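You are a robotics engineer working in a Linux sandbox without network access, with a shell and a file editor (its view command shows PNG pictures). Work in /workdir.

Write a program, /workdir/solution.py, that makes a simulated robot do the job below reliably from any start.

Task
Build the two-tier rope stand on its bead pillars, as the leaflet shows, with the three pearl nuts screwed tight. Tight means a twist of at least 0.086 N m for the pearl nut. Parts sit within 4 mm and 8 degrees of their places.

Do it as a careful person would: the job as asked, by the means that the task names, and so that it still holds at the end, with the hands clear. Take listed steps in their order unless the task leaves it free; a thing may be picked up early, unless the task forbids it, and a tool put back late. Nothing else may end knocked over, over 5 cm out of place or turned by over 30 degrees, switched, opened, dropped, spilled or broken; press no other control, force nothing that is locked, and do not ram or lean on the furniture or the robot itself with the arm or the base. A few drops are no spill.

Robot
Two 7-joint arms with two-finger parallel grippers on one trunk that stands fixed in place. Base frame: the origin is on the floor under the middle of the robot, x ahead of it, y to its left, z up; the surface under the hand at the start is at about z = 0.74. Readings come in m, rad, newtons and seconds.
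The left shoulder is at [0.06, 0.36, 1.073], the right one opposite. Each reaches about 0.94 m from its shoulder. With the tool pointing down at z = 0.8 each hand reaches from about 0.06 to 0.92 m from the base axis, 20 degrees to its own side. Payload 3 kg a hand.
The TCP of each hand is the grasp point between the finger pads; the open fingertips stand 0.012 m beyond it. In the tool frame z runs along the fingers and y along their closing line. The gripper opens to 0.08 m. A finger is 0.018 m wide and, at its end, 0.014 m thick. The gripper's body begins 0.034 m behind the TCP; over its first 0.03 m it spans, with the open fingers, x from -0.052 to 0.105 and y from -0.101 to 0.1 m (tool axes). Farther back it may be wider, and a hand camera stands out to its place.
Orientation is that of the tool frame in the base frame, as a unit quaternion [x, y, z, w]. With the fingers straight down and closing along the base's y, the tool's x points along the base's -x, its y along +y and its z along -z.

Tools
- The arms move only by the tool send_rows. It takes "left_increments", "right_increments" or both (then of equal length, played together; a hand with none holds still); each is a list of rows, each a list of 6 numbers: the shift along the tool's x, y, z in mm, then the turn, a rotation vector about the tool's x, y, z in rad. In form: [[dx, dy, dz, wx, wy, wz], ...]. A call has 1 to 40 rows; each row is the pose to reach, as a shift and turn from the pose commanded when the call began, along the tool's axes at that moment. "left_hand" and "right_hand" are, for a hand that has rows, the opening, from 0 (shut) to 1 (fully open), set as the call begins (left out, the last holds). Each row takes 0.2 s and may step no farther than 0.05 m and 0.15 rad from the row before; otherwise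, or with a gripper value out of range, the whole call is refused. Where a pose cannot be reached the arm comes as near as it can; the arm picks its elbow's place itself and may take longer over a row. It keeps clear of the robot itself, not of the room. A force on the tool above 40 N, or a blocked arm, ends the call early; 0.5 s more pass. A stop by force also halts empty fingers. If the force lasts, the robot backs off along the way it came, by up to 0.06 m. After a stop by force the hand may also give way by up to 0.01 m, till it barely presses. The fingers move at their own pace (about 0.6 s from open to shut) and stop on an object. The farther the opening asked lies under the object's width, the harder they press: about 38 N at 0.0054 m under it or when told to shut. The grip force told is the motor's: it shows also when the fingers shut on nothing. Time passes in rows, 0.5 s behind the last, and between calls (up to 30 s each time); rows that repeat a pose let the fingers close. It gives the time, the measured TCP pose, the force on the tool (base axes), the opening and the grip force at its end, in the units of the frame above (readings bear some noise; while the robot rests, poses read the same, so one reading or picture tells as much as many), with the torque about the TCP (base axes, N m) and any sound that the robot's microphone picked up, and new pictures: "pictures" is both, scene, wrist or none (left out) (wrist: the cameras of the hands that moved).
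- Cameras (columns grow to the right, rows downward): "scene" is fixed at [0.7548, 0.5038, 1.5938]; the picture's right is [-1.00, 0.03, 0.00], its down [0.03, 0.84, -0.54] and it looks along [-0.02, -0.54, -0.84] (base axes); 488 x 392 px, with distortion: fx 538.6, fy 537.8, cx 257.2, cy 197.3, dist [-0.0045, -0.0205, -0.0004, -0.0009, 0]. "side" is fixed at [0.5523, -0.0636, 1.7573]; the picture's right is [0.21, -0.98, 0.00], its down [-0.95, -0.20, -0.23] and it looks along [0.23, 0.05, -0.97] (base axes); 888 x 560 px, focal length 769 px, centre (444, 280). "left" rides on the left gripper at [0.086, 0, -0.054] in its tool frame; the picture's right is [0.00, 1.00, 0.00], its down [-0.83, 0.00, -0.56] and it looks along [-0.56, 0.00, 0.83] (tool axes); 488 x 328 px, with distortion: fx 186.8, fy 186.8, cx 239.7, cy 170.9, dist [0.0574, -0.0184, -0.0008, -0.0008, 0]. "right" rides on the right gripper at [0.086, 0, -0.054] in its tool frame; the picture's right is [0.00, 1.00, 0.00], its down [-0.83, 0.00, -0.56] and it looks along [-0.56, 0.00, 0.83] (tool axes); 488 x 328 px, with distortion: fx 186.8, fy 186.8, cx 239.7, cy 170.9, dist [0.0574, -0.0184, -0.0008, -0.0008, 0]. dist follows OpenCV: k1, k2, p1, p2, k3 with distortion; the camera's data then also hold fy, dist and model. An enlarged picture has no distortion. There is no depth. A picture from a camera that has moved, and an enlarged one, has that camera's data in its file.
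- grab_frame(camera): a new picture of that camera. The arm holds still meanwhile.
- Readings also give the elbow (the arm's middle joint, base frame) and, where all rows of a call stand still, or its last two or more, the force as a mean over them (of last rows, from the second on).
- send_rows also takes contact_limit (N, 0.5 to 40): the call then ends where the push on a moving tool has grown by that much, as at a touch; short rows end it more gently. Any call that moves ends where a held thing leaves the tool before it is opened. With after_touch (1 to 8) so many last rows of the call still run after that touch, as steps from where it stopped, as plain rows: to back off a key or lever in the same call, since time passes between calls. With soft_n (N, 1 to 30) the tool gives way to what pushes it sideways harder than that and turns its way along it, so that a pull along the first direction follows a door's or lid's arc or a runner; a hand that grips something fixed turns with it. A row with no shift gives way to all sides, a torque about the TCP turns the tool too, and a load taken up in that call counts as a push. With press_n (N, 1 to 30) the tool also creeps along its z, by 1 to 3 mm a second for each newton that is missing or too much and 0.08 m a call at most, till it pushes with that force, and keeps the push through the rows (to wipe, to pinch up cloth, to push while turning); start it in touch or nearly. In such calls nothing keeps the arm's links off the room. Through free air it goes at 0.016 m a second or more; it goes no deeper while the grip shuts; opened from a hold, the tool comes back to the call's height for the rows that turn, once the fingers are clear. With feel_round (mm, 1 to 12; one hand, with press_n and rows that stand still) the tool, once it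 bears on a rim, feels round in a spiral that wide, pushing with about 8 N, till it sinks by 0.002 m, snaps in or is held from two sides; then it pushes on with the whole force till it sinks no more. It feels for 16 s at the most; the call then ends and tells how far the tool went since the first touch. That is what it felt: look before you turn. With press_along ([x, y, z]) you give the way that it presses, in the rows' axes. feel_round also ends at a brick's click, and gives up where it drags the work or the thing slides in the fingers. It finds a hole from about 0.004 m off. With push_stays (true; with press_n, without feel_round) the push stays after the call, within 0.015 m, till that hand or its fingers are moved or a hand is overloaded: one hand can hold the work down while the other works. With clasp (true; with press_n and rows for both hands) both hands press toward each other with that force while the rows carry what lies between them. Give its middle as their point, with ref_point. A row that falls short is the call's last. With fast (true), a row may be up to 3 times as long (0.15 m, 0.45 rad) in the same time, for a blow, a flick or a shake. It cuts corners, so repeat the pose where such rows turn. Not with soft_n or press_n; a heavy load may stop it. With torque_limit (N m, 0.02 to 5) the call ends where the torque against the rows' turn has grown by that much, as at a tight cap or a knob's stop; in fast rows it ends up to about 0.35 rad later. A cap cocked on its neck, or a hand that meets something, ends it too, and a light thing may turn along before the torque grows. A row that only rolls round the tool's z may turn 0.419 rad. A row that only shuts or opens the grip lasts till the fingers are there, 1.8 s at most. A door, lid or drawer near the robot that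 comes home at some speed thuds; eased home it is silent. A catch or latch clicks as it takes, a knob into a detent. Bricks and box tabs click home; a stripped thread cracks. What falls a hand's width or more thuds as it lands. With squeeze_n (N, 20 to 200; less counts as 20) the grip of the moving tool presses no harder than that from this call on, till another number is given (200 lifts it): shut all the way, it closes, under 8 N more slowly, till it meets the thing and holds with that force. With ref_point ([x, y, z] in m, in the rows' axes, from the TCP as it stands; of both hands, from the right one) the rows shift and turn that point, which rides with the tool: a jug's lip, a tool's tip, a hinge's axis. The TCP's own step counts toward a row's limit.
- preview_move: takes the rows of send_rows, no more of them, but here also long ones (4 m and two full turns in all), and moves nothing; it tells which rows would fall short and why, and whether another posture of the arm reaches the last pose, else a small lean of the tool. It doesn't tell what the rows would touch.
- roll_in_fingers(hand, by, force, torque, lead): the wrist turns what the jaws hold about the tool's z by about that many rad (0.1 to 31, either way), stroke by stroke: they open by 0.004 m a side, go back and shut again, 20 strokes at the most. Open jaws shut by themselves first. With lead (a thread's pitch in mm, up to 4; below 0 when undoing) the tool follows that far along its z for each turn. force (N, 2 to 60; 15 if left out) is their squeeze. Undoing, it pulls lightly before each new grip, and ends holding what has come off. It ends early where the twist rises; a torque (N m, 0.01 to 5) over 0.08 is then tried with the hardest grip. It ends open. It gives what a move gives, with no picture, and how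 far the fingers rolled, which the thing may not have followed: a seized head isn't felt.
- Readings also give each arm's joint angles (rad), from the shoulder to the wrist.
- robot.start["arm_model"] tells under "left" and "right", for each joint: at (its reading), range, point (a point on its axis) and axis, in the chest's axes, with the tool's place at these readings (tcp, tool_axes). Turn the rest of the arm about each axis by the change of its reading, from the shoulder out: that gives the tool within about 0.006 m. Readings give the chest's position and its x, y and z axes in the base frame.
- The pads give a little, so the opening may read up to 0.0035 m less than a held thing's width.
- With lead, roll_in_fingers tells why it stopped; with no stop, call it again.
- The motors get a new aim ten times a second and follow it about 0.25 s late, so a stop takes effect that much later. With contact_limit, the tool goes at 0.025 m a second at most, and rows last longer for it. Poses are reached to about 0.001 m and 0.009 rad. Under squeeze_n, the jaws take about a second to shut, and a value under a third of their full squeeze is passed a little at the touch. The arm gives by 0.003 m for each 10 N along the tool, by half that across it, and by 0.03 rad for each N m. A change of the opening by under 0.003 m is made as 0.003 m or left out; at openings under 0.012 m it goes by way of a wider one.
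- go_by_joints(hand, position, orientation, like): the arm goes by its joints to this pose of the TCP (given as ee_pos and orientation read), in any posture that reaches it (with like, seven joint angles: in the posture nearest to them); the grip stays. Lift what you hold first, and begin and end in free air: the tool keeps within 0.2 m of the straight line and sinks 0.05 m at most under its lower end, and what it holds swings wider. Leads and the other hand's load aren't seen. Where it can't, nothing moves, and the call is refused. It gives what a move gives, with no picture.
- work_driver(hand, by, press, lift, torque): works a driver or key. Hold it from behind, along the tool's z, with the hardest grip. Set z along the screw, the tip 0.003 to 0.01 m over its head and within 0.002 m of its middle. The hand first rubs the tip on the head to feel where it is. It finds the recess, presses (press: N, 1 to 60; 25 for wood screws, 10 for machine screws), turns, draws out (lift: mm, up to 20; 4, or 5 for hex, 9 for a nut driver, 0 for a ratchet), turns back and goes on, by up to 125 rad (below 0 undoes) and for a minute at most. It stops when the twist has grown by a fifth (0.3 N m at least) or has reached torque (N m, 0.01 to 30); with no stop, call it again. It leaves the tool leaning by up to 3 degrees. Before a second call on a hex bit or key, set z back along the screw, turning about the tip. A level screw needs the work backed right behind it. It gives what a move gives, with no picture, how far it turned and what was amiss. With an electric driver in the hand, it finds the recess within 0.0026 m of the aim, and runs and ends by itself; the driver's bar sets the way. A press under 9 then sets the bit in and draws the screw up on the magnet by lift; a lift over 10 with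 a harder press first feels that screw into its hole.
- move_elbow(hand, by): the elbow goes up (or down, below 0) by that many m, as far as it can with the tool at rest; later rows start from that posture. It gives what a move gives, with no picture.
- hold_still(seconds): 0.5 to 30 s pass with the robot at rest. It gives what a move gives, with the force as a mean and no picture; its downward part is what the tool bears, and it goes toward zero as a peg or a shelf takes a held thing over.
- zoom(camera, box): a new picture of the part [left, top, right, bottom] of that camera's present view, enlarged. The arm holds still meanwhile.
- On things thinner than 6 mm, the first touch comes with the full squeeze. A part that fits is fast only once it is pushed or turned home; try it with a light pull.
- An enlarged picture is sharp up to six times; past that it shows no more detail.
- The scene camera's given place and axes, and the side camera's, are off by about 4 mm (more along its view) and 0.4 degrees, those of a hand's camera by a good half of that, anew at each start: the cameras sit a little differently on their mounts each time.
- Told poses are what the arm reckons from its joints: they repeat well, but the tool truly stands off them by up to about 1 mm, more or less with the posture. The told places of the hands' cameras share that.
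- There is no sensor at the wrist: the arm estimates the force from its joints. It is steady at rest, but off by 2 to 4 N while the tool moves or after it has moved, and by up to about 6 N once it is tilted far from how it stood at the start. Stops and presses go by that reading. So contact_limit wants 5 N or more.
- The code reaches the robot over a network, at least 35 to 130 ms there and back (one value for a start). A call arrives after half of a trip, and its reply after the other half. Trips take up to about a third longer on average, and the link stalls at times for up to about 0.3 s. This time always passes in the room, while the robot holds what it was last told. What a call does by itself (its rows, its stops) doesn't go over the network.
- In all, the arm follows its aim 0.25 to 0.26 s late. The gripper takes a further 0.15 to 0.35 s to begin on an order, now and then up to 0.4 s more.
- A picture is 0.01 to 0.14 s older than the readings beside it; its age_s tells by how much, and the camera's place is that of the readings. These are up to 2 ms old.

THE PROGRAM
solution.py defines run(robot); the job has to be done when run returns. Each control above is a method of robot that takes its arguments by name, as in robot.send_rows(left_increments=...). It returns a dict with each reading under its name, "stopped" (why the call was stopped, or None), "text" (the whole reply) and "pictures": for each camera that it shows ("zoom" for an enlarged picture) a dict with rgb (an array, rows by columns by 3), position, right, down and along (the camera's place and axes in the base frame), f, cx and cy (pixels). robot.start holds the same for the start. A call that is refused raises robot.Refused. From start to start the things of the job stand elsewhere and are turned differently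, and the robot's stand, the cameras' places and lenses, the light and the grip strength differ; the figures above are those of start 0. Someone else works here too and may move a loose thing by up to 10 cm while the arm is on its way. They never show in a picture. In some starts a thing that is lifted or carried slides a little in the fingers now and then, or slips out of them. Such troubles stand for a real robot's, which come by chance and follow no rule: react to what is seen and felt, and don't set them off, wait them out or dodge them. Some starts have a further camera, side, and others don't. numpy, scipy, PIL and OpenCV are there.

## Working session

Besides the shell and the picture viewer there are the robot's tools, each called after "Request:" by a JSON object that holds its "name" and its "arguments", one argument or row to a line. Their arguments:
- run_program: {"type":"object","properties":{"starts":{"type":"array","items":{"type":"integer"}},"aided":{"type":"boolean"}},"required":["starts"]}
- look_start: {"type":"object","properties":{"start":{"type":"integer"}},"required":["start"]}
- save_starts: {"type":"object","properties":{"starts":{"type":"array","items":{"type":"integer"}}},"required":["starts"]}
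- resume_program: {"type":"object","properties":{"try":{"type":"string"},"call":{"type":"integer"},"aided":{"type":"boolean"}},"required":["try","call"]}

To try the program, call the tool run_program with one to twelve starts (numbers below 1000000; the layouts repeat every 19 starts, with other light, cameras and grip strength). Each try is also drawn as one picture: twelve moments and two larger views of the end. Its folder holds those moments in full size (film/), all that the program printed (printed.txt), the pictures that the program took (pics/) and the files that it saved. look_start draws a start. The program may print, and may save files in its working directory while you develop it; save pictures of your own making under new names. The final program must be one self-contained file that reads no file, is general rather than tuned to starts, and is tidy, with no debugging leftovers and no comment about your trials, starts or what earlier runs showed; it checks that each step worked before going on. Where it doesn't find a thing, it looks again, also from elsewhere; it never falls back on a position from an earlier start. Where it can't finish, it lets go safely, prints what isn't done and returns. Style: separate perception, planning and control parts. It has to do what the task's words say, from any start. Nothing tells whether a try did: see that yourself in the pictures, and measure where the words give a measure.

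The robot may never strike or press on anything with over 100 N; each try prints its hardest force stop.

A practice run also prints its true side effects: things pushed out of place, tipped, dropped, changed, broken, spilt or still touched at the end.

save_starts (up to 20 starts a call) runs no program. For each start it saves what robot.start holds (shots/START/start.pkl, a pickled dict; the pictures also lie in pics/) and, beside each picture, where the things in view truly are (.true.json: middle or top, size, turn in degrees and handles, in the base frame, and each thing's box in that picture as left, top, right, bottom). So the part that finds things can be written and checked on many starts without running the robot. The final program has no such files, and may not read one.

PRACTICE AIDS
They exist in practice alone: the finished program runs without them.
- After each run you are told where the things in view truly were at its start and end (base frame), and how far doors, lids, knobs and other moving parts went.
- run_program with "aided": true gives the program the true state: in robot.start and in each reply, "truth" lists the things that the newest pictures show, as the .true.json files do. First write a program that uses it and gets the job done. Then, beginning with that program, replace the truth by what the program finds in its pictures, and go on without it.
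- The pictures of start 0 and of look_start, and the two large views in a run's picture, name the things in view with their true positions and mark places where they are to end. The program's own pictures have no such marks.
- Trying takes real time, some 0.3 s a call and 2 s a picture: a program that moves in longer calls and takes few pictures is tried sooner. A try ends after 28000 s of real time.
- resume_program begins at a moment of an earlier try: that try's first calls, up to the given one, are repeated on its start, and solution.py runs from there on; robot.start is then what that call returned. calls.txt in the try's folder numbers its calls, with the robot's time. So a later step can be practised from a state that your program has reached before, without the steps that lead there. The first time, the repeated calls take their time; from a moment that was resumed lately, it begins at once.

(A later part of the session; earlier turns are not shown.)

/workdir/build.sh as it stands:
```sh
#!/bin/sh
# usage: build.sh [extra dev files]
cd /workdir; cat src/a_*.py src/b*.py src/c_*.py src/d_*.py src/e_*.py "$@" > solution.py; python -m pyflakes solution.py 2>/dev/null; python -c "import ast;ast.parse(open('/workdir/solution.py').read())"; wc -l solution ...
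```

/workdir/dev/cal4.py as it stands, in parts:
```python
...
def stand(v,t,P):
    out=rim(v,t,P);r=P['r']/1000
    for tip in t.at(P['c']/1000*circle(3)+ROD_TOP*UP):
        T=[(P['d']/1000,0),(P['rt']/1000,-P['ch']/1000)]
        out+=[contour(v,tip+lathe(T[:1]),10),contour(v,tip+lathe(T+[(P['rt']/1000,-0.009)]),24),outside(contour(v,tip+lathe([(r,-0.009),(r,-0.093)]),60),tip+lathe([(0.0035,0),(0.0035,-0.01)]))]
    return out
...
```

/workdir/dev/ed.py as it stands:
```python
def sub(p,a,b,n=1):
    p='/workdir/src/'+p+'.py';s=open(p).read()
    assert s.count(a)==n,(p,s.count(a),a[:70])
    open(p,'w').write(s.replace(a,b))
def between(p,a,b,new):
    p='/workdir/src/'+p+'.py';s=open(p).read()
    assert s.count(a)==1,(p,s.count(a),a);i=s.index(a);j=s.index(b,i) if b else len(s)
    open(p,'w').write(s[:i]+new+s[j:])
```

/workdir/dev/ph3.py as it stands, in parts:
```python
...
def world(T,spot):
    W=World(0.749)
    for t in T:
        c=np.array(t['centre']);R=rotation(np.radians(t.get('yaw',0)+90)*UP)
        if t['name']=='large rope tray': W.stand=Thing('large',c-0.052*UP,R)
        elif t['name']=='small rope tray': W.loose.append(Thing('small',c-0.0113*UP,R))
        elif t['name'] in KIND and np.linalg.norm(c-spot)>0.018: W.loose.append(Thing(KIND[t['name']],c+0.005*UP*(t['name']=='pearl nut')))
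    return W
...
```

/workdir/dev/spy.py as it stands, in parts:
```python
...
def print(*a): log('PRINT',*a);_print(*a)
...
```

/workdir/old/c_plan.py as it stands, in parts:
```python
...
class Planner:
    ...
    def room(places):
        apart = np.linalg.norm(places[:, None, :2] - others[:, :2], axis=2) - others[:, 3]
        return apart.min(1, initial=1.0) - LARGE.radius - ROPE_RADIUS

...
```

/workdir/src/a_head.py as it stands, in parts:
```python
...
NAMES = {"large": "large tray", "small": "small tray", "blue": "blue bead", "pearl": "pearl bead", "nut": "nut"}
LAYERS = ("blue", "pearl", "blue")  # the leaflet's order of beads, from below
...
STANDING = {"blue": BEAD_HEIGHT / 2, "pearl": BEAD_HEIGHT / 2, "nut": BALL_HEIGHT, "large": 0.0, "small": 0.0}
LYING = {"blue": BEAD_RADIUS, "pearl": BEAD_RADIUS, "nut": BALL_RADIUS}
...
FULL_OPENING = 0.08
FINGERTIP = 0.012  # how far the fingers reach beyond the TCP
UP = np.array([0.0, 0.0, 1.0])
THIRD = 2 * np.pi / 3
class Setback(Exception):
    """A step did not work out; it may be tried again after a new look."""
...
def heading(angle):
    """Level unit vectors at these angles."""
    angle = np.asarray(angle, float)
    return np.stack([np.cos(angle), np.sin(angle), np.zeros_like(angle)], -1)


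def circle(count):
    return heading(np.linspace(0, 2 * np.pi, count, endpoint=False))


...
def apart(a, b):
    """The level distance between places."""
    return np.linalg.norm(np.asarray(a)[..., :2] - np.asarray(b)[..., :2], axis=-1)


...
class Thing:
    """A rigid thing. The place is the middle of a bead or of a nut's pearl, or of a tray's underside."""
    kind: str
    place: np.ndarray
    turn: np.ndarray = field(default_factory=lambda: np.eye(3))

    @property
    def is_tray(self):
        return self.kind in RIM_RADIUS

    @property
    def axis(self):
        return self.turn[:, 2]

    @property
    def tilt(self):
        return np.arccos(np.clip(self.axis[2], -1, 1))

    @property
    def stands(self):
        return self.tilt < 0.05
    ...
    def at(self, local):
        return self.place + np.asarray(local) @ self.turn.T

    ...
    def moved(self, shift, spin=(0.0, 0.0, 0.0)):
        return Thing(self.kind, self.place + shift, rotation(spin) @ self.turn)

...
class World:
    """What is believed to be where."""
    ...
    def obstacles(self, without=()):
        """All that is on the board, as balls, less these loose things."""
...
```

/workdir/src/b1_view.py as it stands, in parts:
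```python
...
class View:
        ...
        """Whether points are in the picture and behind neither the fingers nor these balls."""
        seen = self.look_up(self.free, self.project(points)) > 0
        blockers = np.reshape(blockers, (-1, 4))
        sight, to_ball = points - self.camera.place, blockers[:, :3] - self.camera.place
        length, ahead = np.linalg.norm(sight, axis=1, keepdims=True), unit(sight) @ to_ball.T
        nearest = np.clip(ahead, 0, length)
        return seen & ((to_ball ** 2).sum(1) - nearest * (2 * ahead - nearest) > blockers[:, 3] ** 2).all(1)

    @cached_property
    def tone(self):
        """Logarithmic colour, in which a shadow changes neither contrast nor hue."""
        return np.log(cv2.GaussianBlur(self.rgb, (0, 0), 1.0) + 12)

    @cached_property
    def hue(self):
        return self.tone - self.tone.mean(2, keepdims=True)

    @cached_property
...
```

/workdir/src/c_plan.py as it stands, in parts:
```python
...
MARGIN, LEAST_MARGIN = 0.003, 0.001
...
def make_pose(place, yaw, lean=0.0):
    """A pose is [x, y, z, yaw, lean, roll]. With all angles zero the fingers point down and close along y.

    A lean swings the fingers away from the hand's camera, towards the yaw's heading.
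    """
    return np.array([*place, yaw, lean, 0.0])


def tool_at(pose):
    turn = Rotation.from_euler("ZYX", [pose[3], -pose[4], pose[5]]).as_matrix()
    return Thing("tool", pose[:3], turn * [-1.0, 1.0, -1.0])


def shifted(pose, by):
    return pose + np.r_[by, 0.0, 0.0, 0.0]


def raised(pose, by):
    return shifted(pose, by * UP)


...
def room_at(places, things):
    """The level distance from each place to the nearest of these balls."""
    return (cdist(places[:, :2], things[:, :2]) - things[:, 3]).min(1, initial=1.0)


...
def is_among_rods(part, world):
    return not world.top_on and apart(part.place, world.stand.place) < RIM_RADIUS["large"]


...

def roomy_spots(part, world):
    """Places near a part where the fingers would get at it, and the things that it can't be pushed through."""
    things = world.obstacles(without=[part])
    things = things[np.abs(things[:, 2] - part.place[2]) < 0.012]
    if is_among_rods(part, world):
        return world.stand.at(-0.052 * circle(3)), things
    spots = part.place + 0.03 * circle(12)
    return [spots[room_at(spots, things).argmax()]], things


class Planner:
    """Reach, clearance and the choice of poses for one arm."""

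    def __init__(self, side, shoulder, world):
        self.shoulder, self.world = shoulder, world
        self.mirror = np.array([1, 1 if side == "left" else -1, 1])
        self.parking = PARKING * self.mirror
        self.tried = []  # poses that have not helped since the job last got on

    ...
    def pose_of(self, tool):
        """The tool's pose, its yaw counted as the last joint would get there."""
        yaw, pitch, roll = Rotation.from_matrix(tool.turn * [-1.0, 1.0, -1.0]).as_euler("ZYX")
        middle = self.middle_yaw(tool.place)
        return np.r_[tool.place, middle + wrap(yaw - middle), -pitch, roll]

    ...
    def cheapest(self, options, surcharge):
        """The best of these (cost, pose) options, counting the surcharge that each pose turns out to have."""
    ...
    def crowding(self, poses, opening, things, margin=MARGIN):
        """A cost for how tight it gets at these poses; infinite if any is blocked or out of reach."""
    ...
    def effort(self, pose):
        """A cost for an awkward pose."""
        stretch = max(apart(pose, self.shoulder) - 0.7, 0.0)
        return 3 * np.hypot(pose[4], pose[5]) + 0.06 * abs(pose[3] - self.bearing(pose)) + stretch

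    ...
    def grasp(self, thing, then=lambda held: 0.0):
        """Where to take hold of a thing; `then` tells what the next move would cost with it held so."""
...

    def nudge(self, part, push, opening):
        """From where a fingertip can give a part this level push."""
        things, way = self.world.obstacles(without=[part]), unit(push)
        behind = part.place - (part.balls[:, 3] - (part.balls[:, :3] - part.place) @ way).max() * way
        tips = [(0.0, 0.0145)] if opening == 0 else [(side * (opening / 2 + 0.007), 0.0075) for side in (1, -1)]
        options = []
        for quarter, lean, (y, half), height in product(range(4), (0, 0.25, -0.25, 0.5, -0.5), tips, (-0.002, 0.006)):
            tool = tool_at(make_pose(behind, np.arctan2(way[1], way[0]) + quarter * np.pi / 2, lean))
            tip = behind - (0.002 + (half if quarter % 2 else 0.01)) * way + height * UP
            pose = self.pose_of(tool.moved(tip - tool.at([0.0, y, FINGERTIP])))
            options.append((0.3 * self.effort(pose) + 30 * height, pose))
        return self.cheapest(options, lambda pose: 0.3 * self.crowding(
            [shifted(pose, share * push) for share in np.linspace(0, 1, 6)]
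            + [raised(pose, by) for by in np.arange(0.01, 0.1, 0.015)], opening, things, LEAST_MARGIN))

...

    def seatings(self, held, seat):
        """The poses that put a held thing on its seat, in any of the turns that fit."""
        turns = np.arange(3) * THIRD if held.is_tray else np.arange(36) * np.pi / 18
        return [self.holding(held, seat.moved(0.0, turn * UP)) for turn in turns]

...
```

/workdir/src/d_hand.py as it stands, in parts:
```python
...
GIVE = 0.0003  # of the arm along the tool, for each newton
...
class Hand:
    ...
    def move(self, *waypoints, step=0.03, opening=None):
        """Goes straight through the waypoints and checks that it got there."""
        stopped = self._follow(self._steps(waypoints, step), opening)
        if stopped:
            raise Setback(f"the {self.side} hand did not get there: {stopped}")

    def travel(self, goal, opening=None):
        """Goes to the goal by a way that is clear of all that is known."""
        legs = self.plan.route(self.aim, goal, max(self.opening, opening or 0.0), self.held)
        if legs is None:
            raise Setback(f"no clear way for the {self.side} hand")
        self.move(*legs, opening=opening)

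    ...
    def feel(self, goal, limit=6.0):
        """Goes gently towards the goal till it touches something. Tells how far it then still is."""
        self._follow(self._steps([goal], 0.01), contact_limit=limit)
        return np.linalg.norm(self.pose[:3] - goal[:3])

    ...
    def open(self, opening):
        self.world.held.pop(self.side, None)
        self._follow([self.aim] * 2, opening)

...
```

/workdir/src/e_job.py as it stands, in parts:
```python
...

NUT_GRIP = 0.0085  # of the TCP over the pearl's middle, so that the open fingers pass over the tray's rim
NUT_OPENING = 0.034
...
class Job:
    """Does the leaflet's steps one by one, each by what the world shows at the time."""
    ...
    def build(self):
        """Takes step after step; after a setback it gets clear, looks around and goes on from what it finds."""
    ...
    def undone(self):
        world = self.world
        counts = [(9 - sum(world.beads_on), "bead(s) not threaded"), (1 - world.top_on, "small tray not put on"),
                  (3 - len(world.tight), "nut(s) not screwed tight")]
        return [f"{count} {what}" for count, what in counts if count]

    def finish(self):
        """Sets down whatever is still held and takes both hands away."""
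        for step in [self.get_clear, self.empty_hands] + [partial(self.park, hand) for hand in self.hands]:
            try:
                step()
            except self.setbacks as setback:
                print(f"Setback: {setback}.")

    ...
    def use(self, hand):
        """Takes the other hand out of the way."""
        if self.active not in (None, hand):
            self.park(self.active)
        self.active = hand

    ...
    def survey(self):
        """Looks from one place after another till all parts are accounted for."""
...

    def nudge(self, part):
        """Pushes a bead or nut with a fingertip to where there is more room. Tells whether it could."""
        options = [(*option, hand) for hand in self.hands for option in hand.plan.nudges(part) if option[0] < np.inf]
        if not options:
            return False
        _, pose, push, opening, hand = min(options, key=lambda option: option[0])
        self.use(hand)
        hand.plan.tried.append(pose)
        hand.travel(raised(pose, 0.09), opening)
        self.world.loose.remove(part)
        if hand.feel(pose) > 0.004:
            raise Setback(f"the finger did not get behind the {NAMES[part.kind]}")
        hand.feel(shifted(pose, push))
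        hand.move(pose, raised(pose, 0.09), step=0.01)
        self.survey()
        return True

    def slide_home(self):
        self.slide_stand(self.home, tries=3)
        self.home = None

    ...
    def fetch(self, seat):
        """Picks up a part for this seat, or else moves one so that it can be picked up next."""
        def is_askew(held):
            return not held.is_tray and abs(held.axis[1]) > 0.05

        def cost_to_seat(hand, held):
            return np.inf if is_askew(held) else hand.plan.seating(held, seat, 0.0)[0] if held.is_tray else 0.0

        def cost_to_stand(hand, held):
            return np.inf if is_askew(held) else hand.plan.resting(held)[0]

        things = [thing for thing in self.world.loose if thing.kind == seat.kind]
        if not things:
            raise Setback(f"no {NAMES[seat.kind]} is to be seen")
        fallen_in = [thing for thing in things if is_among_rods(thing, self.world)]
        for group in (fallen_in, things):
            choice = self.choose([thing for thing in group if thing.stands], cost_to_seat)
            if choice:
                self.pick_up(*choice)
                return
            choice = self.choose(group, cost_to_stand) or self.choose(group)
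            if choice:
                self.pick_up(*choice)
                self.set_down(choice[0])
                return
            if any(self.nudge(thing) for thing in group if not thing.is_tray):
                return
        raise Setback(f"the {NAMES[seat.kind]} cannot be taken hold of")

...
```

```bash
cd /workdir && cat > tmp/p1.py <<'E'
import sys;sys.path.insert(0,'dev')
from ed import *
between('c_plan','def roomy_spots(part, world):','class Planner:','''def ways_out(part, world):
    """Level shifts that take a bead or nut towards more room, each after how far it then still is from there."""
    things = world.obstacles(without=[part])
    things = things[np.abs(things[:, 2] - part.place[2]) < 0.012]
    spots = part.place + 0.03 * circle(12)
    spots = world.stand.at(-0.052 * circle(3)) if is_among_rods(part, world) else [spots[room_at(spots, things).argmax()]]
    ways = []
    for way in circle(36):
        for spot in spots:
            shift = np.clip((spot - part.place) @ way, 0.012, 0.04) * way
            miss = apart(part.place + shift, spot)
            if miss < apart(part.place, spot) and room_at(np.linspace(part.place, part.place + shift, 6), things).min() > 0.005:
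                ways.append((miss, shift))
    return sorted(ways, key=lambda way: way[0])


''')
between('c_plan','    def nudge(self, part, push, opening):','    def seatings(self','''    def drag(self, part, opening):
        """How a fingertip set on a part's top gets it to where there is room: the cost, the pose and the shift."""
        things, ways = self.world.obstacles(without=[part]), ways_out(part, self.world)

        def best_way(pose):
            landing = self.crowding([raised(pose, by) for by in np.arange(0, 0.08, 0.015)], opening, things, LEAST_MARGIN)
            for miss, shift in ways if landing < np.inf else []:
                path = [shifted(pose, share * shift + by * UP) for share, by in
                        [(0.25, 0), (0.5, 0), (0.75, 0), (1, 0), (1, 0.02), (1, 0.04), (1, 0.06)]]
                cost = self.crowding(path, opening, things, LEAST_MARGIN)
                if cost < np.inf:
                    return 40 * miss + 0.3 * max(landing, cost), shift
            return np.inf, None

        options, finger = [], opening / 2 + 0.007 * bool(opening)
        for yaw, lean, y, aside in product(np.arange(72) * np.pi / 36, (0.0, 0.25, -0.25), {finger, -finger},
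                                           (0.0, 0.005, -0.005, 0.009, -0.009)):
            tool = tool_at(make_pose(part.top, yaw, lean))
            pose = self.pose_of(tool.moved(part.top + 0.009 * abs(lean) * UP - tool.at([aside, y, FINGERTIP])))
            options.append((0.3 * self.effort(pose) + 6e3 * aside ** 2, pose))
        cost, pose = self.cheapest(options, lambda pose: best_way(pose)[0])
        return cost, pose, None if pose is None else best_way(pose)[1]

''')
sub('a_head','''    @cached_property
    def balls(self):''','''    @property
    def top(self):
        """The highest point of a bead or nut."""
        return self.place + (STANDING if self.stands and self.kind in LAYERS else LYING)[self.kind] * UP

    @cached_property
    def balls(self):''')
between('e_job','    def nudge(self, part):','    def slide_home(self):','''    def drag(self, part):
        """Drags a bead or nut under a fingertip to where there is more room. Tells whether it could."""
        options = [(*hand.plan.drag(part, opening), opening, hand) for hand, opening in product(self.hands, DRAG_OPENINGS)]
        _, pose, shift, opening, hand = min(options, key=lambda option: option[0])
        if pose is None:
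            return False
        self.use(hand)
        hand.plan.tried.append(pose)
        hand.travel(raised(pose, 0.075), opening)
        self.world.loose.remove(part)
        if hand.feel(raised(pose, 0.003)) > 0.003:
            raise Setback(f"the finger did not get onto the {NAMES[part.kind]}")
        pressed = raised(pose, -DRAG_PRESS * GIVE)
        hand.move(pressed)
        hand.feel(shifted(pressed, shift), 12.0)
        hand.move(raised(hand.aim, 0.075), step=0.015)
        self.survey()
        return True

''')
sub('e_job','self.nudge(thing)','self.drag(thing)')
sub('e_job','''NUT_GRIP = 0.0085''','''DRAG_OPENINGS = (0.0, 0.045, FULL_OPENING)
DRAG_PRESS = 7  # N

NUT_GRIP = 0.0085''')
E
python3 tmp/p1.py && sed -i "s/'nudge'/'drag'/" dev/spy.py && cat > dev/res.py <<'E'

# ---- dev only: start from a resumed state ----
BEADS_ON=[1,2,2]
def dev_run(robot):
    st=dict(robot.hold_still(seconds=0.5))
    st['pictures']={s:robot.grab_frame(camera=s)['pictures'][s] for s in ('left','right')}
    st['arm_model']={'left':{'point':[[0.06,0.36,0]]},'right':{'point':[[0.06,-0.36,0]]}}
    robot.start=st
    job=Job(robot);job.world.beads_on=list(BEADS_ON)
    _ns=job.next_step
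    job.next_step=lambda: None if min(job.world.beads_on)>=2 else _ns()
    job.build();job.finish();print(job.undone())
E
cat > dev/cov4.py <<'E'
import sys,time
for f in ['src/a_head.py','src/b1_view.py','src/b2_shapes.py','src/b3_find.py','src/b4_eye.py','src/c_plan.py']: exec(compile(open(f).read(),f,'exec'))
SH={'left':np.array([0.06,0.36,1.073]),'right':np.array([0.06,-0.36,1.073])}
W=World(0.749,Thing('large',np.array([0.699,-0.023,0.749])),False)
P=[Planner(s,SH[s],W) for s in SH]
def cases(lv):
    out=[]
    for rod in range(3):
        d=0.031 if lv[rod] else 0.0186
        for s in (1,-1):
            r=0.0705;c=(r*r+0.044**2-d*d)/(2*r*0.044)
            out.append((f'w{rod}{"+" if s>0 else "-"}',r*heading(rod*THIRD+s*np.arccos(min(c,1)))))
    out+=[('c0',np.zeros(3))]+[(f'c{k+1}',0.011*heading(k*THIRD)) for k in range(3)]+[(f'd{k+1}',-0.02*heading(k*THIRD)) for k in range(2)]
    return out
for lv in sys.argv[1:]:
  lv=eval(lv);W.beads_on=lv
  for name,xy in cases(lv):
    b=Thing('pearl',W.stand.at(xy+0.023*UP));W.loose=[b];t=time.time()
    c=min(p.grasp(b)[0] for p in P)
    if c<np.inf: print(lv,name,'grip',flush=True);continue
    t1=time.time()
    c,pose,shift,o=min([(*p.drag(b,o),o) for p in P for o in (0,0.045,0.08)],key=lambda r:r[0])
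    print(lv,name,None if pose is None else (round(c,2),o,np.degrees(pose[3:]).round().tolist(),np.round(1000*xy[:2]).tolist(),np.round(1000*(xy+shift)[:2]).tolist()),round(t1-t),round(time.time()-t1),flush=True)
E
export OMP_NUM_THREADS=1 OPENBLAS_NUM_THREADS=1; (timeout 570 python3 dev/cov4.py [1,1,1] [0,0,0] > tmp/c1.txt 2>&1 & timeout 570 python3 dev/cov4.py [2,2,2] [3,2,3] > tmp/c2.txt 2>&1; wait); cat tmp/c1.txt tmp/c2.txt; ./build.sh dev/spy.py dev/res.py
```

```text
[1, 1, 1] w0+ (np.float64(0.75), 0.045, [65.0, -14.0, 0.0], [68.0, 20.0], [33.0, 40.0]) 5 4
[1, 1, 1] w0- (np.float64(0.74), 0.045, [-65.0, -14.0, -0.0], [68.0, -20.0], [33.0, -40.0]) 5 5
[1, 1, 1] w1+ (np.float64(0.7), 0.08, [5.0, 14.0, 0.0], [-51.0, 48.0], [-51.0, 8.0]) 8 17
[1, 1, 1] w1- (np.float64(0.7), 0.08, [70.0, -0.0, 0.0], [-16.0, 69.0], [21.0, 55.0]) 7 12
[1, 1, 1] w2+ (np.float64(0.7), 0.08, [-70.0, -0.0, 0.0], [-16.0, -69.0], [21.0, -55.0]) 7 10
[1, 1, 1] w2- (np.float64(0.7), 0.08, [-5.0, 14.0, -0.0], [-51.0, -48.0], [-51.0, -8.0]) 7 16
[1, 1, 1] c0 None 7 6
[1, 1, 1] c1 (np.float64(2.72), 0.045, [0.0, -0.0, 0.0], [11.0, 0.0], [9.0, -12.0]) 6 5
[1, 1, 1] c2 (np.float64(2.73), 0, [-60.0, -0.0, 0.0], [-5.0, 10.0], [-15.0, 2.0]) 7 6
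[1, 1, 1] c3 (np.float64(2.72), 0, [60.0, -0.0, 0.0], [-6.0, -10.0], [-15.0, -2.0]) 7 6
[1, 1, 1] d1 grip
[1, 1, 1] d2 grip
[0, 0, 0] w0+ (np.float64(1.45), 0.045, [-45.0, -14.0, 0.0], [70.0, 0.0], [45.0, -31.0]) 5 4
[0, 0, 0] w0- (np.float64(1.45), 0.045, [-45.0, -14.0, 0.0], [70.0, 0.0], [45.0, -31.0]) 5 4
[0, 0, 0] w1+ (np.float64(1.33), 0.08, [-20.0, 14.0, 0.0], [-35.0, 61.0], [-49.0, 23.0]) 7 15
[0, 0, 0] w1- (np.float64(1.33), 0.08, [-20.0, 14.0, 0.0], [-35.0, 61.0], [-49.0, 23.0]) 7 15
[0, 0, 0] w2+ (np.float64(1.33), 0.08, [20.0, 14.0, 0.0], [-35.0, -61.0], [-49.0, -23.0]) 7 14
[0, 0, 0] w2- (np.float64(1.33), 0.08, [20.0, 14.0, 0.0], [-35.0, -61.0], [-49.0, -23.0]) 7 13
[0, 0, 0] c0 None 7 6
[0, 0, 0] c1 (np.float64(2.72), 0.045, [0.0, -0.0, 0.0], [11.0, 0.0], [9.0, -12.0]) 7 6
[0, 0, 0] c2 (np.float64(2.73), 0, [-60.0, -0.0, 0.0], [-5.0, 10.0], [-15.0, 2.0]) 7 5
[0, 0, 0] c3 (np.float64(2.72), 0, [60.0, -0.0, 0.0], [-6.0, -10.0], [-15.0, -2.0]) 7 6
[0, 0, 0] d1 grip
[0, 0, 0] d2 grip
[2, 2, 2] w0+ (np.float64(0.84), 0.045, [60.0, -14.0, 0.0], [68.0, 20.0], [33.0, 40.0]) 5 4
[2, 2, 2] w0- (np.float64(0.83), 0.045, [-60.0, -14.0, 0.0], [68.0, -20.0], [33.0, -40.0]) 5 4
[2, 2, 2] w1+ (np.float64(0.7), 0.08, [5.0, 14.0, 0.0], [-51.0, 48.0], [-51.0, 8.0]) 8 14
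[2, 2, 2] w1- (np.float64(0.7), 0.08, [70.0, -0.0, 0.0], [-16.0, 69.0], [21.0, 55.0]) 7 10
[2, 2, 2] w2+ (np.float64(0.7), 0.08, [-70.0, -0.0, 0.0], [-16.0, -69.0], [21.0, -55.0]) 7 9
[2, 2, 2] w2- (np.float64(0.7), 0.08, [-5.0, 14.0, -0.0], [-51.0, -48.0], [-51.0, -8.0]) 7 14
[2, 2, 2] c0 None 7 6
[2, 2, 2] c1 (np.float64(2.72), 0.045, [0.0, -0.0, 0.0], [11.0, 0.0], [9.0, -12.0]) 7 5
[2, 2, 2] c2 (np.float64(2.73), 0, [-60.0, -0.0, 0.0], [-5.0, 10.0], [-15.0, 2.0]) 7 6
[2, 2, 2] c3 (np.float64(2.72), 0, [60.0, -0.0, 0.0], [-6.0, -10.0], [-15.0, -2.0]) 7 6
[2, 2, 2] d1 (np.float64(0.15), 0.08, [-90.0, -0.0, 0.0], [-20.0, -0.0], [-52.0, 0.0]) 7 5
[2, 2, 2] d2 (np.float64(0.14), 0.08, [30.0, -0.0, 0.0], [10.0, -17.0], [26.0, -45.0]) 7 5
[3, 2, 3] w0+ (np.float64(0.84), 0.045, [60.0, -14.0, 0.0], [68.0, 20.0], [33.0, 40.0]) 5 4
[3, 2, 3] w0- (np.float64(0.83), 0.045, [-60.0, -14.0, 0.0], [68.0, -20.0], [33.0, -40.0]) 5 4
[3, 2, 3] w1+ (np.float64(0.71), 0.08, [0.0, 14.0, 0.0], [-51.0, 48.0], [-51.0, 8.0]) 7 13
[3, 2, 3] w1- (np.float64(0.7), 0.08, [70.0, -0.0, 0.0], [-16.0, 69.0], [21.0, 55.0]) 7 10
[3, 2, 3] w2+ (np.float64(0.72), 0.08, [-60.0, -14.0, 0.0], [-16.0, -69.0], [18.0, -49.0]) 7 7
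[3, 2, 3] w2- (np.float64(0.71), 0.08, [0.0, 14.0, 0.0], [-51.0, -48.0], [-51.0, -8.0]) 7 10
[3, 2, 3] c0 None 7 6
[3, 2, 3] c1 None 7 6
[3, 2, 3] c2 None 7 5
[3, 2, 3] c3 None 6 5
[3, 2, 3] d1 None 7 6
[3, 2, 3] d2 None 7 5
1942 solution.py
```

Request:
{"name": "resume_program", "arguments": {
  "try": "028_start2006",
  "call": 169,
  "aided": true
}}

```text
start 2006: the program crashed; ended at 310 s after 3 calls; force stops 0; side effects: none; picture: runs/029_start2006/film.png
truly, at the start (base frame, m): large rope tray middle [0.8, -0.05, 0.801], turned -90.0 degrees; small rope tray middle [0.82, -0.265, 0.76], turned -90.0 degrees; pillar bead middle [0.865, 0.11, 0.762], turned -90.0 degrees; pillar bead middle [0.795, 0.18, 0.762], turned -90.0 degrees; pillar bead middle [0.725, 0.25, 0.762], turned -90.0 degrees; pillar pearl middle [0.795, 0.11, 0.762], turned -90.0 degrees; pillar pearl middle [0.725, 0.18, 0.762], turned -90.0 degrees; pillar pearl middle [0.865, 0.25, 0.762], turned -90.0 degrees; pillar bead middle [0.725, 0.11, 0.762], turned -90.0 degrees; pillar bead middle [0.865, 0.18, 0.762], turned -90.0 degrees; pillar bead middle [0.795, 0.25, 0.762], turned -90.0 degrees; pearl nut middle [0.685, -0.2, 0.767], turned -90.0 degrees; pearl nut middle [0.685, -0.275, 0.767], turned -90.0 degrees; pearl nut middle [0.685, -0.35, 0.767], turned -90.0 degrees; brown work board middle [0.755, -0.05, 0.744], turned -90.0 degrees
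truly, at the end (base frame, m): large rope tray middle [0.699, -0.023, 0.801], turned -90.0 degrees; small rope tray middle [0.82, -0.265, 0.76], turned -90.0 degrees; pillar bead middle [0.865, 0.11, 0.762], turned -90.0 degrees; pillar bead middle [0.795, 0.18, 0.762], turned -90.0 degrees; pillar bead middle [0.676, -0.061, 0.772], turned -89.0 degrees; pillar pearl middle [0.676, -0.062, 0.798], turned -130.0 degrees; pillar pearl middle [0.762, 0.007, 0.772], turned -1.0 degrees; pillar pearl middle [0.677, 0.015, 0.798], turned -87.0 degrees; pillar bead middle [0.676, 0.015, 0.772], turned -93.0 degrees; pillar bead middle [0.865, 0.18, 0.762], turned -90.0 degrees; pillar bead middle [0.743, -0.024, 0.772], turned -91.0 degrees; pearl nut middle [0.685, -0.2, 0.767], turned -90.0 degrees; pearl nut middle [0.685, -0.275, 0.767], turned -90.0 degrees; pearl nut middle [0.685, -0.35, 0.767], turned -90.0 degrees
Traceback (most recent call last):
  File "solution.py", line 1929, in run
    try: (globals().get('dev_run') or _run)(SPY)
         ~~~~~~~~~~~~~~~~~~~~~~~~~~~~~~~~~~^^^^^
  File "solution.py", line 1942, in dev_run
    job.build();job.finish();print(job.undone())
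    ~~~~~~~~~^^
  File "solution.py", line 1487, in build
    self.survey()
    ~~~~~~~~~~~^^
  File "solution.py", line 1907, in g
    log('>',SPY.n,name,*[show(x) for x in a if not callable(x)]);return f(self,*a,**k)
                                                                        ~^^^^^^^^^^^^^
  File "solution.py", line 1569, in survey
    hand.travel(make_pose([x, side * y, VANTAGE_HEIGHT], side * yaw), None if hand.held else FULL_OPENING)
    ~~~~~~~~~~~^^^^^^^^^^^^^^^^^^^^^^^^^^^^^^^^^^^^^^^^^^^^^^^^^^^^^^^^^^^^^^^^^^^^^^^^^^^^^^^^^^^^^^^^^^^
  File "solution.py", line 1403, in travel
    legs = self.plan.route(self.aim, goal, max(self.opening, opening or 0.0), self.held)
  File "solution.py", line 1116, in route
    things = self.world.obstacles()
  File "solution.py", line 242, in obstacles
    found = [balls_of(thing for thing in self.loose if thing not in without), balls_of(self.fitted())]
                                                                                       ~~~~~~~~~~~^^
  File "solution.py", line 214, in fitted
    beads = [self.bead_seat(rod, layer) for rod in range(3) for layer in range(self.beads_on[rod])]
             ~~~~~~~~~~~~~~^^^^^^^^^^^^
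  File "solution.py", line 183, in bead_seat
    return Thing(LAYERS[layer], self.stand.sites(FLOOR["large"] + (layer + 0.5) * BEAD_HEIGHT)[rod])
                                ^^^^^^^^^^^^^^^^
AttributeError: 'NoneType' object has no attribute 'sites'
```

```bash
cd /workdir && sed -i "s/job.world.beads_on=list(BEADS_ON)/job.world.beads_on=list(BEADS_ON);job.world.stand=Thing('large',np.array([0.699,-0.023,0.749]))/" dev/res.py && ./build.sh dev/spy.py dev/res.py
```

```text
1942 solution.py
```

Request:
{"name": "resume_program", "arguments": {
  "try": "028_start2006",
  "call": 169,
  "aided": true
}}

```text
start 2006: the program ran to its end; ended at 420 s after 66 calls; force stops 0; side effects: none; picture: runs/030_start2006/film.png
truly, at the start (base frame, m): large rope tray middle [0.8, -0.05, 0.801], turned -90.0 degrees; small rope tray middle [0.82, -0.265, 0.76], turned -90.0 degrees; pillar bead middle [0.865, 0.11, 0.762], turned -90.0 degrees; pillar bead middle [0.795, 0.18, 0.762], turned -90.0 degrees; pillar bead middle [0.725, 0.25, 0.762], turned -90.0 degrees; pillar pearl middle [0.795, 0.11, 0.762], turned -90.0 degrees; pillar pearl middle [0.725, 0.18, 0.762], turned -90.0 degrees; pillar pearl middle [0.865, 0.25, 0.762], turned -90.0 degrees; pillar bead middle [0.725, 0.11, 0.762], turned -90.0 degrees; pillar bead middle [0.865, 0.18, 0.762], turned -90.0 degrees; pillar bead middle [0.795, 0.25, 0.762], turned -90.0 degrees; pearl nut middle [0.685, -0.2, 0.767], turned -90.0 degrees; pearl nut middle [0.685, -0.275, 0.767], turned -90.0 degrees; pearl nut middle [0.685, -0.35, 0.767], turned -90.0 degrees; brown work board middle [0.755, -0.05, 0.744], turned -90.0 degrees
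truly, at the end (base frame, m): large rope tray middle [0.699, -0.024, 0.801], turned -91.0 degrees; small rope tray middle [0.82, -0.265, 0.76], turned -90.0 degrees; pillar bead middle [0.865, 0.11, 0.762], turned -90.0 degrees; pillar bead middle [0.795, 0.18, 0.762], turned -90.0 degrees; pillar bead middle [0.676, -0.062, 0.772], turned -89.0 degrees; pillar pearl middle [0.676, -0.062, 0.798], turned -130.0 degrees; pillar pearl middle [0.743, -0.024, 0.798], turned -7.0 degrees; pillar pearl middle [0.676, 0.015, 0.798], turned -87.0 degrees; pillar bead middle [0.676, 0.014, 0.772], turned -93.0 degrees; pillar bead middle [0.865, 0.18, 0.762], turned -90.0 degrees; pillar bead middle [0.743, -0.025, 0.772], turned -92.0 degrees; pearl nut middle [0.685, -0.2, 0.767], turned -90.0 degrees; pearl nut middle [0.685, -0.275, 0.767], turned -90.0 degrees; pearl nut middle [0.685, -0.35, 0.767], turned -90.0 degrees
['3 bead(s) not threaded', '1 small tray not put on', '3 nut(s) not screwed tight']
```

```bash
cd /workdir && ls runs/030_start2006 && cut -c1-250 runs/030_start2006/log.txt | sed 's/q \[[^]]*\]//' | head -90
```

```text
calls.txt
film
film.png
log.txt
pics
printed.txt
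rec.pkl
solution.py
[2] > 3 get_clear
[2] > 3 survey
[4]    4 312.6 l [0.7197, 0.1681, 0.9499] w 0.08 0.1 f [-1.6, 0.3, 1.8] tz -0.23  {'left_hand': 1.0} 
[6]     ~ 8 locate_camera [ 0.0854  0.0019 -0.0562] 0.87
[8]     ~ 10 fit_rim large [ 0.6991 -0.0248  0.7484] tilt 0 share 0.83 ERR [-0.1 -1.7 -0.6] tilt 0/0 dyaw -0.0
[8]     ~ 10 fit_stand large [ 0.6988 -0.0246  0.7487] tilt 0 share 0.67 ERR [-0.2 -1.6 -0.3] tilt 0/0 dyaw -0.5
[9]     ~ 11 fit_part pearl [ 0.7409 -0.0259  0.7982] tilt 0 share 0.07 ERR [-21.1 -32.9  26.2] tilt 0/0
[9]     ~ 11 fit_rim small [0.6889 0.006  0.7981] tilt 1 share 0.81 ERR [-131.2  271.1   49.4] tilt 1/0 dyaw -0.0
[11]     ~ 12 fit_top small [0.6882 0.0062 0.7986] tilt 1 share 0.44 ERR [-131.8  271.4   49.9] tilt 1/0 dyaw -6.6
[13]     ~ 13 recognise [0.8653 0.1084 0.7641] blue [0.8649 0.1089 0.7625] tilt 0 ERR [-0.1 -1.1  0.5] tilt 0/0
[13]     ~ 14 recognise [0.7926 0.1786 0.7641] blue [0.7952 0.1792 0.7624] tilt 0 ERR [ 0.2 -0.8  0.4] tilt 0/0
[14]     ~ 15 recognise [0.8652 0.1798 0.7641] blue [0.865  0.1789 0.7624] tilt 0 ERR [ 0.  -1.1  0.4] tilt 0/0
[14]     ~ 16 recognise [0.7633 0.0041 0.7741] pearl [0.7615 0.0068 0.773 ] tilt 0 ERR [-0.5 -0.2  1. ] tilt 0/0
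[16]    17 321.6 l [0.4599, 0.3297, 0.9799] w 0.08 0.1 f [-0.6, 1.1, 0.8] tz -0.14  {} 
[19]    18 324.4 r [0.7208, -0.1695, 0.951] w 0.0798 0.1 f [-0.6, 0.5, 0.8] tz 0.18  {'right_hand': 1.0} 
[22]     ~ 22 locate_camera [ 0.0891 -0.0011 -0.0574] 0.86
[24]     ~ 24 fit_rim small [ 0.6871 -0.0469  0.7988] tilt 0 share 0.77 ERR [-132.8  218.1   50.1] tilt 0/0 dyaw 0.0
[25]     ~ 25 fit_top small [ 0.6869 -0.0465  0.799 ] tilt 0 share 0.4 ERR [-133.1  218.5   50.3] tilt 0/0 dyaw 6.7
[25]     ~ 25 fit_rim small [ 0.8195 -0.2669  0.747 ] tilt 1 share 0.84 ERR [-0.5 -1.8 -1.7] tilt 1/0 dyaw -0.0
[26]     ~ 26 fit_top small [ 0.8192 -0.2659  0.7482] tilt 0 share 0.77 ERR [-0.7 -0.9 -0.5] tilt 0/0 dyaw -0.1
[28]     ~ 27 recognise [ 0.6852 -0.2022  0.7641] nut [ 0.6843 -0.2007  0.7706] tilt 0 ERR [-0.7 -0.7 -1.4] tilt 0/0
[29]     ~ 28 recognise [ 0.6853 -0.2803  0.7641] nut [ 0.6844 -0.2764  0.7703] tilt 0 ERR [-0.6 -1.4 -1.7] tilt 0/0
[29]     ~ 29 recognise [ 0.6853 -0.3583  0.7641] nut [ 0.6844 -0.3524  0.7701] tilt 0 ERR [-0.6 -2.4 -1.9] tilt 0/0
[31]     ~ 30 recognise [0.7871 0.011  0.7641] None None
[33]     ~ 31 recognise [0.771  0.0392 0.7641] None None
[33] > 31 put_on 0
[55] > 31 drag pearl [0.7615 0.0068 0.773 ] tilt 0
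[84]    32 363.9 r [0.4601, -0.331, 0.9795] w 0.0798 0.1 f [2.0, 1.0, 0.6] tz -0.12  {} 
[88]    33 368.1 l [0.7294, 0.0427, 0.8753] w 0.08 0.1 f [0.2, 1.9, 0.2] tz -0.12  {'left_hand': 1.0} 
[91]    34 371.8 l [0.7301, 0.0425, 0.8021] w 0.08 0.1 f [-1.1, 0.3, 1.3] tz -0.09  {'contact_limit': 6.0} 
[93]    35 372.6 l [0.7304, 0.0425, 0.799] w 0.08 0.0 f [0.3, 1.4, 4.5] tz -0.19  {} 
[105]    36 374.8 l [0.694, 0.0552, 0.7987] w 0.08 0.0 f [2.7, 1.6, 5.6] tz -0.05  {'contact_limit': 12.0} 
[108]    37 376.4 l [0.6934, 0.0556, 0.8727] w 0.08 0.1 f [0.1, 0.3, -0.5] tz -0.13  {} 
[108] > 37 survey
[110]     ~ 40 fit_part pearl [ 0.7387 -0.0291  0.7956] tilt 0 share 0.13 ERR [  8.7 -44.1  23.6] tilt 0/0
[112]     ~ 41 recognise [0.7283 0.0144 0.7741] pearl [0.7299 0.0147 0.7733] tilt 0 ERR [-0.1 -0.3  1.3] tilt 0/0
[112] > 41 put_on 0
[117] > 41 pick_up left pearl [0.7299 0.0147 0.7733] tilt 0 [   0.7306    0.0161    0.7807 -115.       12.        0.    ]
[126]    42 389.6 l [0.7334, 0.0267, 0.8922] w 0.0357 0.1 f [-0.8, 1.8, 0.2] tz 0.06  {'left_hand': 0.45} 
[128]    43 391.4 l [0.7345, 0.025, 0.8288] w 0.0357 0.0 f [-1.5, 0.7, 0.5] tz -0.11  {'left_hand': 0.45} 
[130]     ~ 46 fit_part pearl [0.7302 0.0148 0.7723] tilt 0 share 0.7 ERR [ 0.2 -0.2  0.3] tilt 0/0
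[132]    47 394.5 l [0.7338, 0.0228, 0.8134] w 0.0357 0.0 f [-1.2, 0.1, 2.0] tz -0.04  {} 
[134]    48 396.5 l [0.7303, 0.0162, 0.779] w 0.0357 0.2 f [-0.3, 0.7, 0.5] tz -0.1  {'contact_limit': 6.0} 
[138]    49 398.0 l [0.7304, 0.0162, 0.7791] w 0.029 23.1 f [-0.4, 0.7, 0.4] tz -0.11  {'squeeze_n': 25.0, 'left_hand': 0.0} 
[141]    50 399.0 l [0.73, 0.0158, 0.8041] w 0.029 23.7 f [-0.7, 1.0, -0.5] tz -0.09  {} 
[144]    51 400.9 l [0.7432, -0.0236, 0.8897] w 0.029 23.0 f [-0.1, 2.3, 0.4] tz -0.05  {} 
[147]     ~ 54 fit_part pearl [ 0.7429 -0.0246  0.8828] tilt 0 share 0.64 ERR [-0.1 -0.6  0.8] tilt 0/0
[147]     ~ 54 fit_part pearl [ 0.743  -0.0246  0.8828] tilt 0 share 0.64 ERR [-0.  -0.6  0.8] tilt 0/0
[148]     ~ 55 fit_stand large [ 0.6989 -0.0233  0.7492] tilt 0 share 0.66 ERR [-0.1 -0.3  0.2] tilt 0/0 dyaw -0.6
[148]     ~ 55 fit_stand large [ 0.6989 -0.0233  0.7492] tilt 0 share 0.66 ERR [-0.1 -0.3  0.2] tilt 0/0 dyaw -0.6
[150]    56 404.6 l [0.7425, -0.023, 0.8769] w 0.029 24.0 f [-0.8, 1.5, 0.1] tz -0.11  {} 
[157]    57 407.4 l [0.7429, -0.0231, 0.8214] w 0.029 23.7 f [-0.6, 1.0, 0.8] tz -0.02  {'contact_limit': 6.0} 
[159]    58 408.9 l [0.7428, -0.0232, 0.8213] w 0.044 0.1 f [-0.5, 1.0, 0.8] tz -0.01  {'left_hand': 0.55} 
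[160]    59 410.2 l [0.7427, -0.0227, 0.8897] w 0.044 0.2 f [-0.6, 0.9, 0.6] tz 0.02  {} 
[163]     ~ 62 fit_part pearl [ 0.7429 -0.0242  0.7981] tilt 0 share 0.61 ERR [-0.1 -0.2  0.1] tilt 0/0
[163] > 62 finish
[163] > 62 get_clear
[164]    63 413.2 l [0.7427, -0.023, 0.8897] w 0.056 0.0 f [-0.6, 0.9, 0.5] tz 0.01  {'left_hand': 0.7} 
[166]    64 414.8 l [0.7429, -0.0227, 0.9349] w 0.056 0.0 f [-1.8, 1.3, -0.4] tz -0.05  {} 
[169]    65 419.1 l [0.46, 0.3302, 0.9798] w 0.056 0.0 f [-1.1, 1.1, -0.1] tz -0.04  {} 
[170]    66 419.9 r [0.4601, -0.3301, 0.9794] w 0.0798 0.2 f [3.9, 1.5, -0.9] tz 0.11  {} 
[170] PRINT ['3 bead(s) not threaded', '1 small tray not put on', '3 nut(s) not screwed tight']
```

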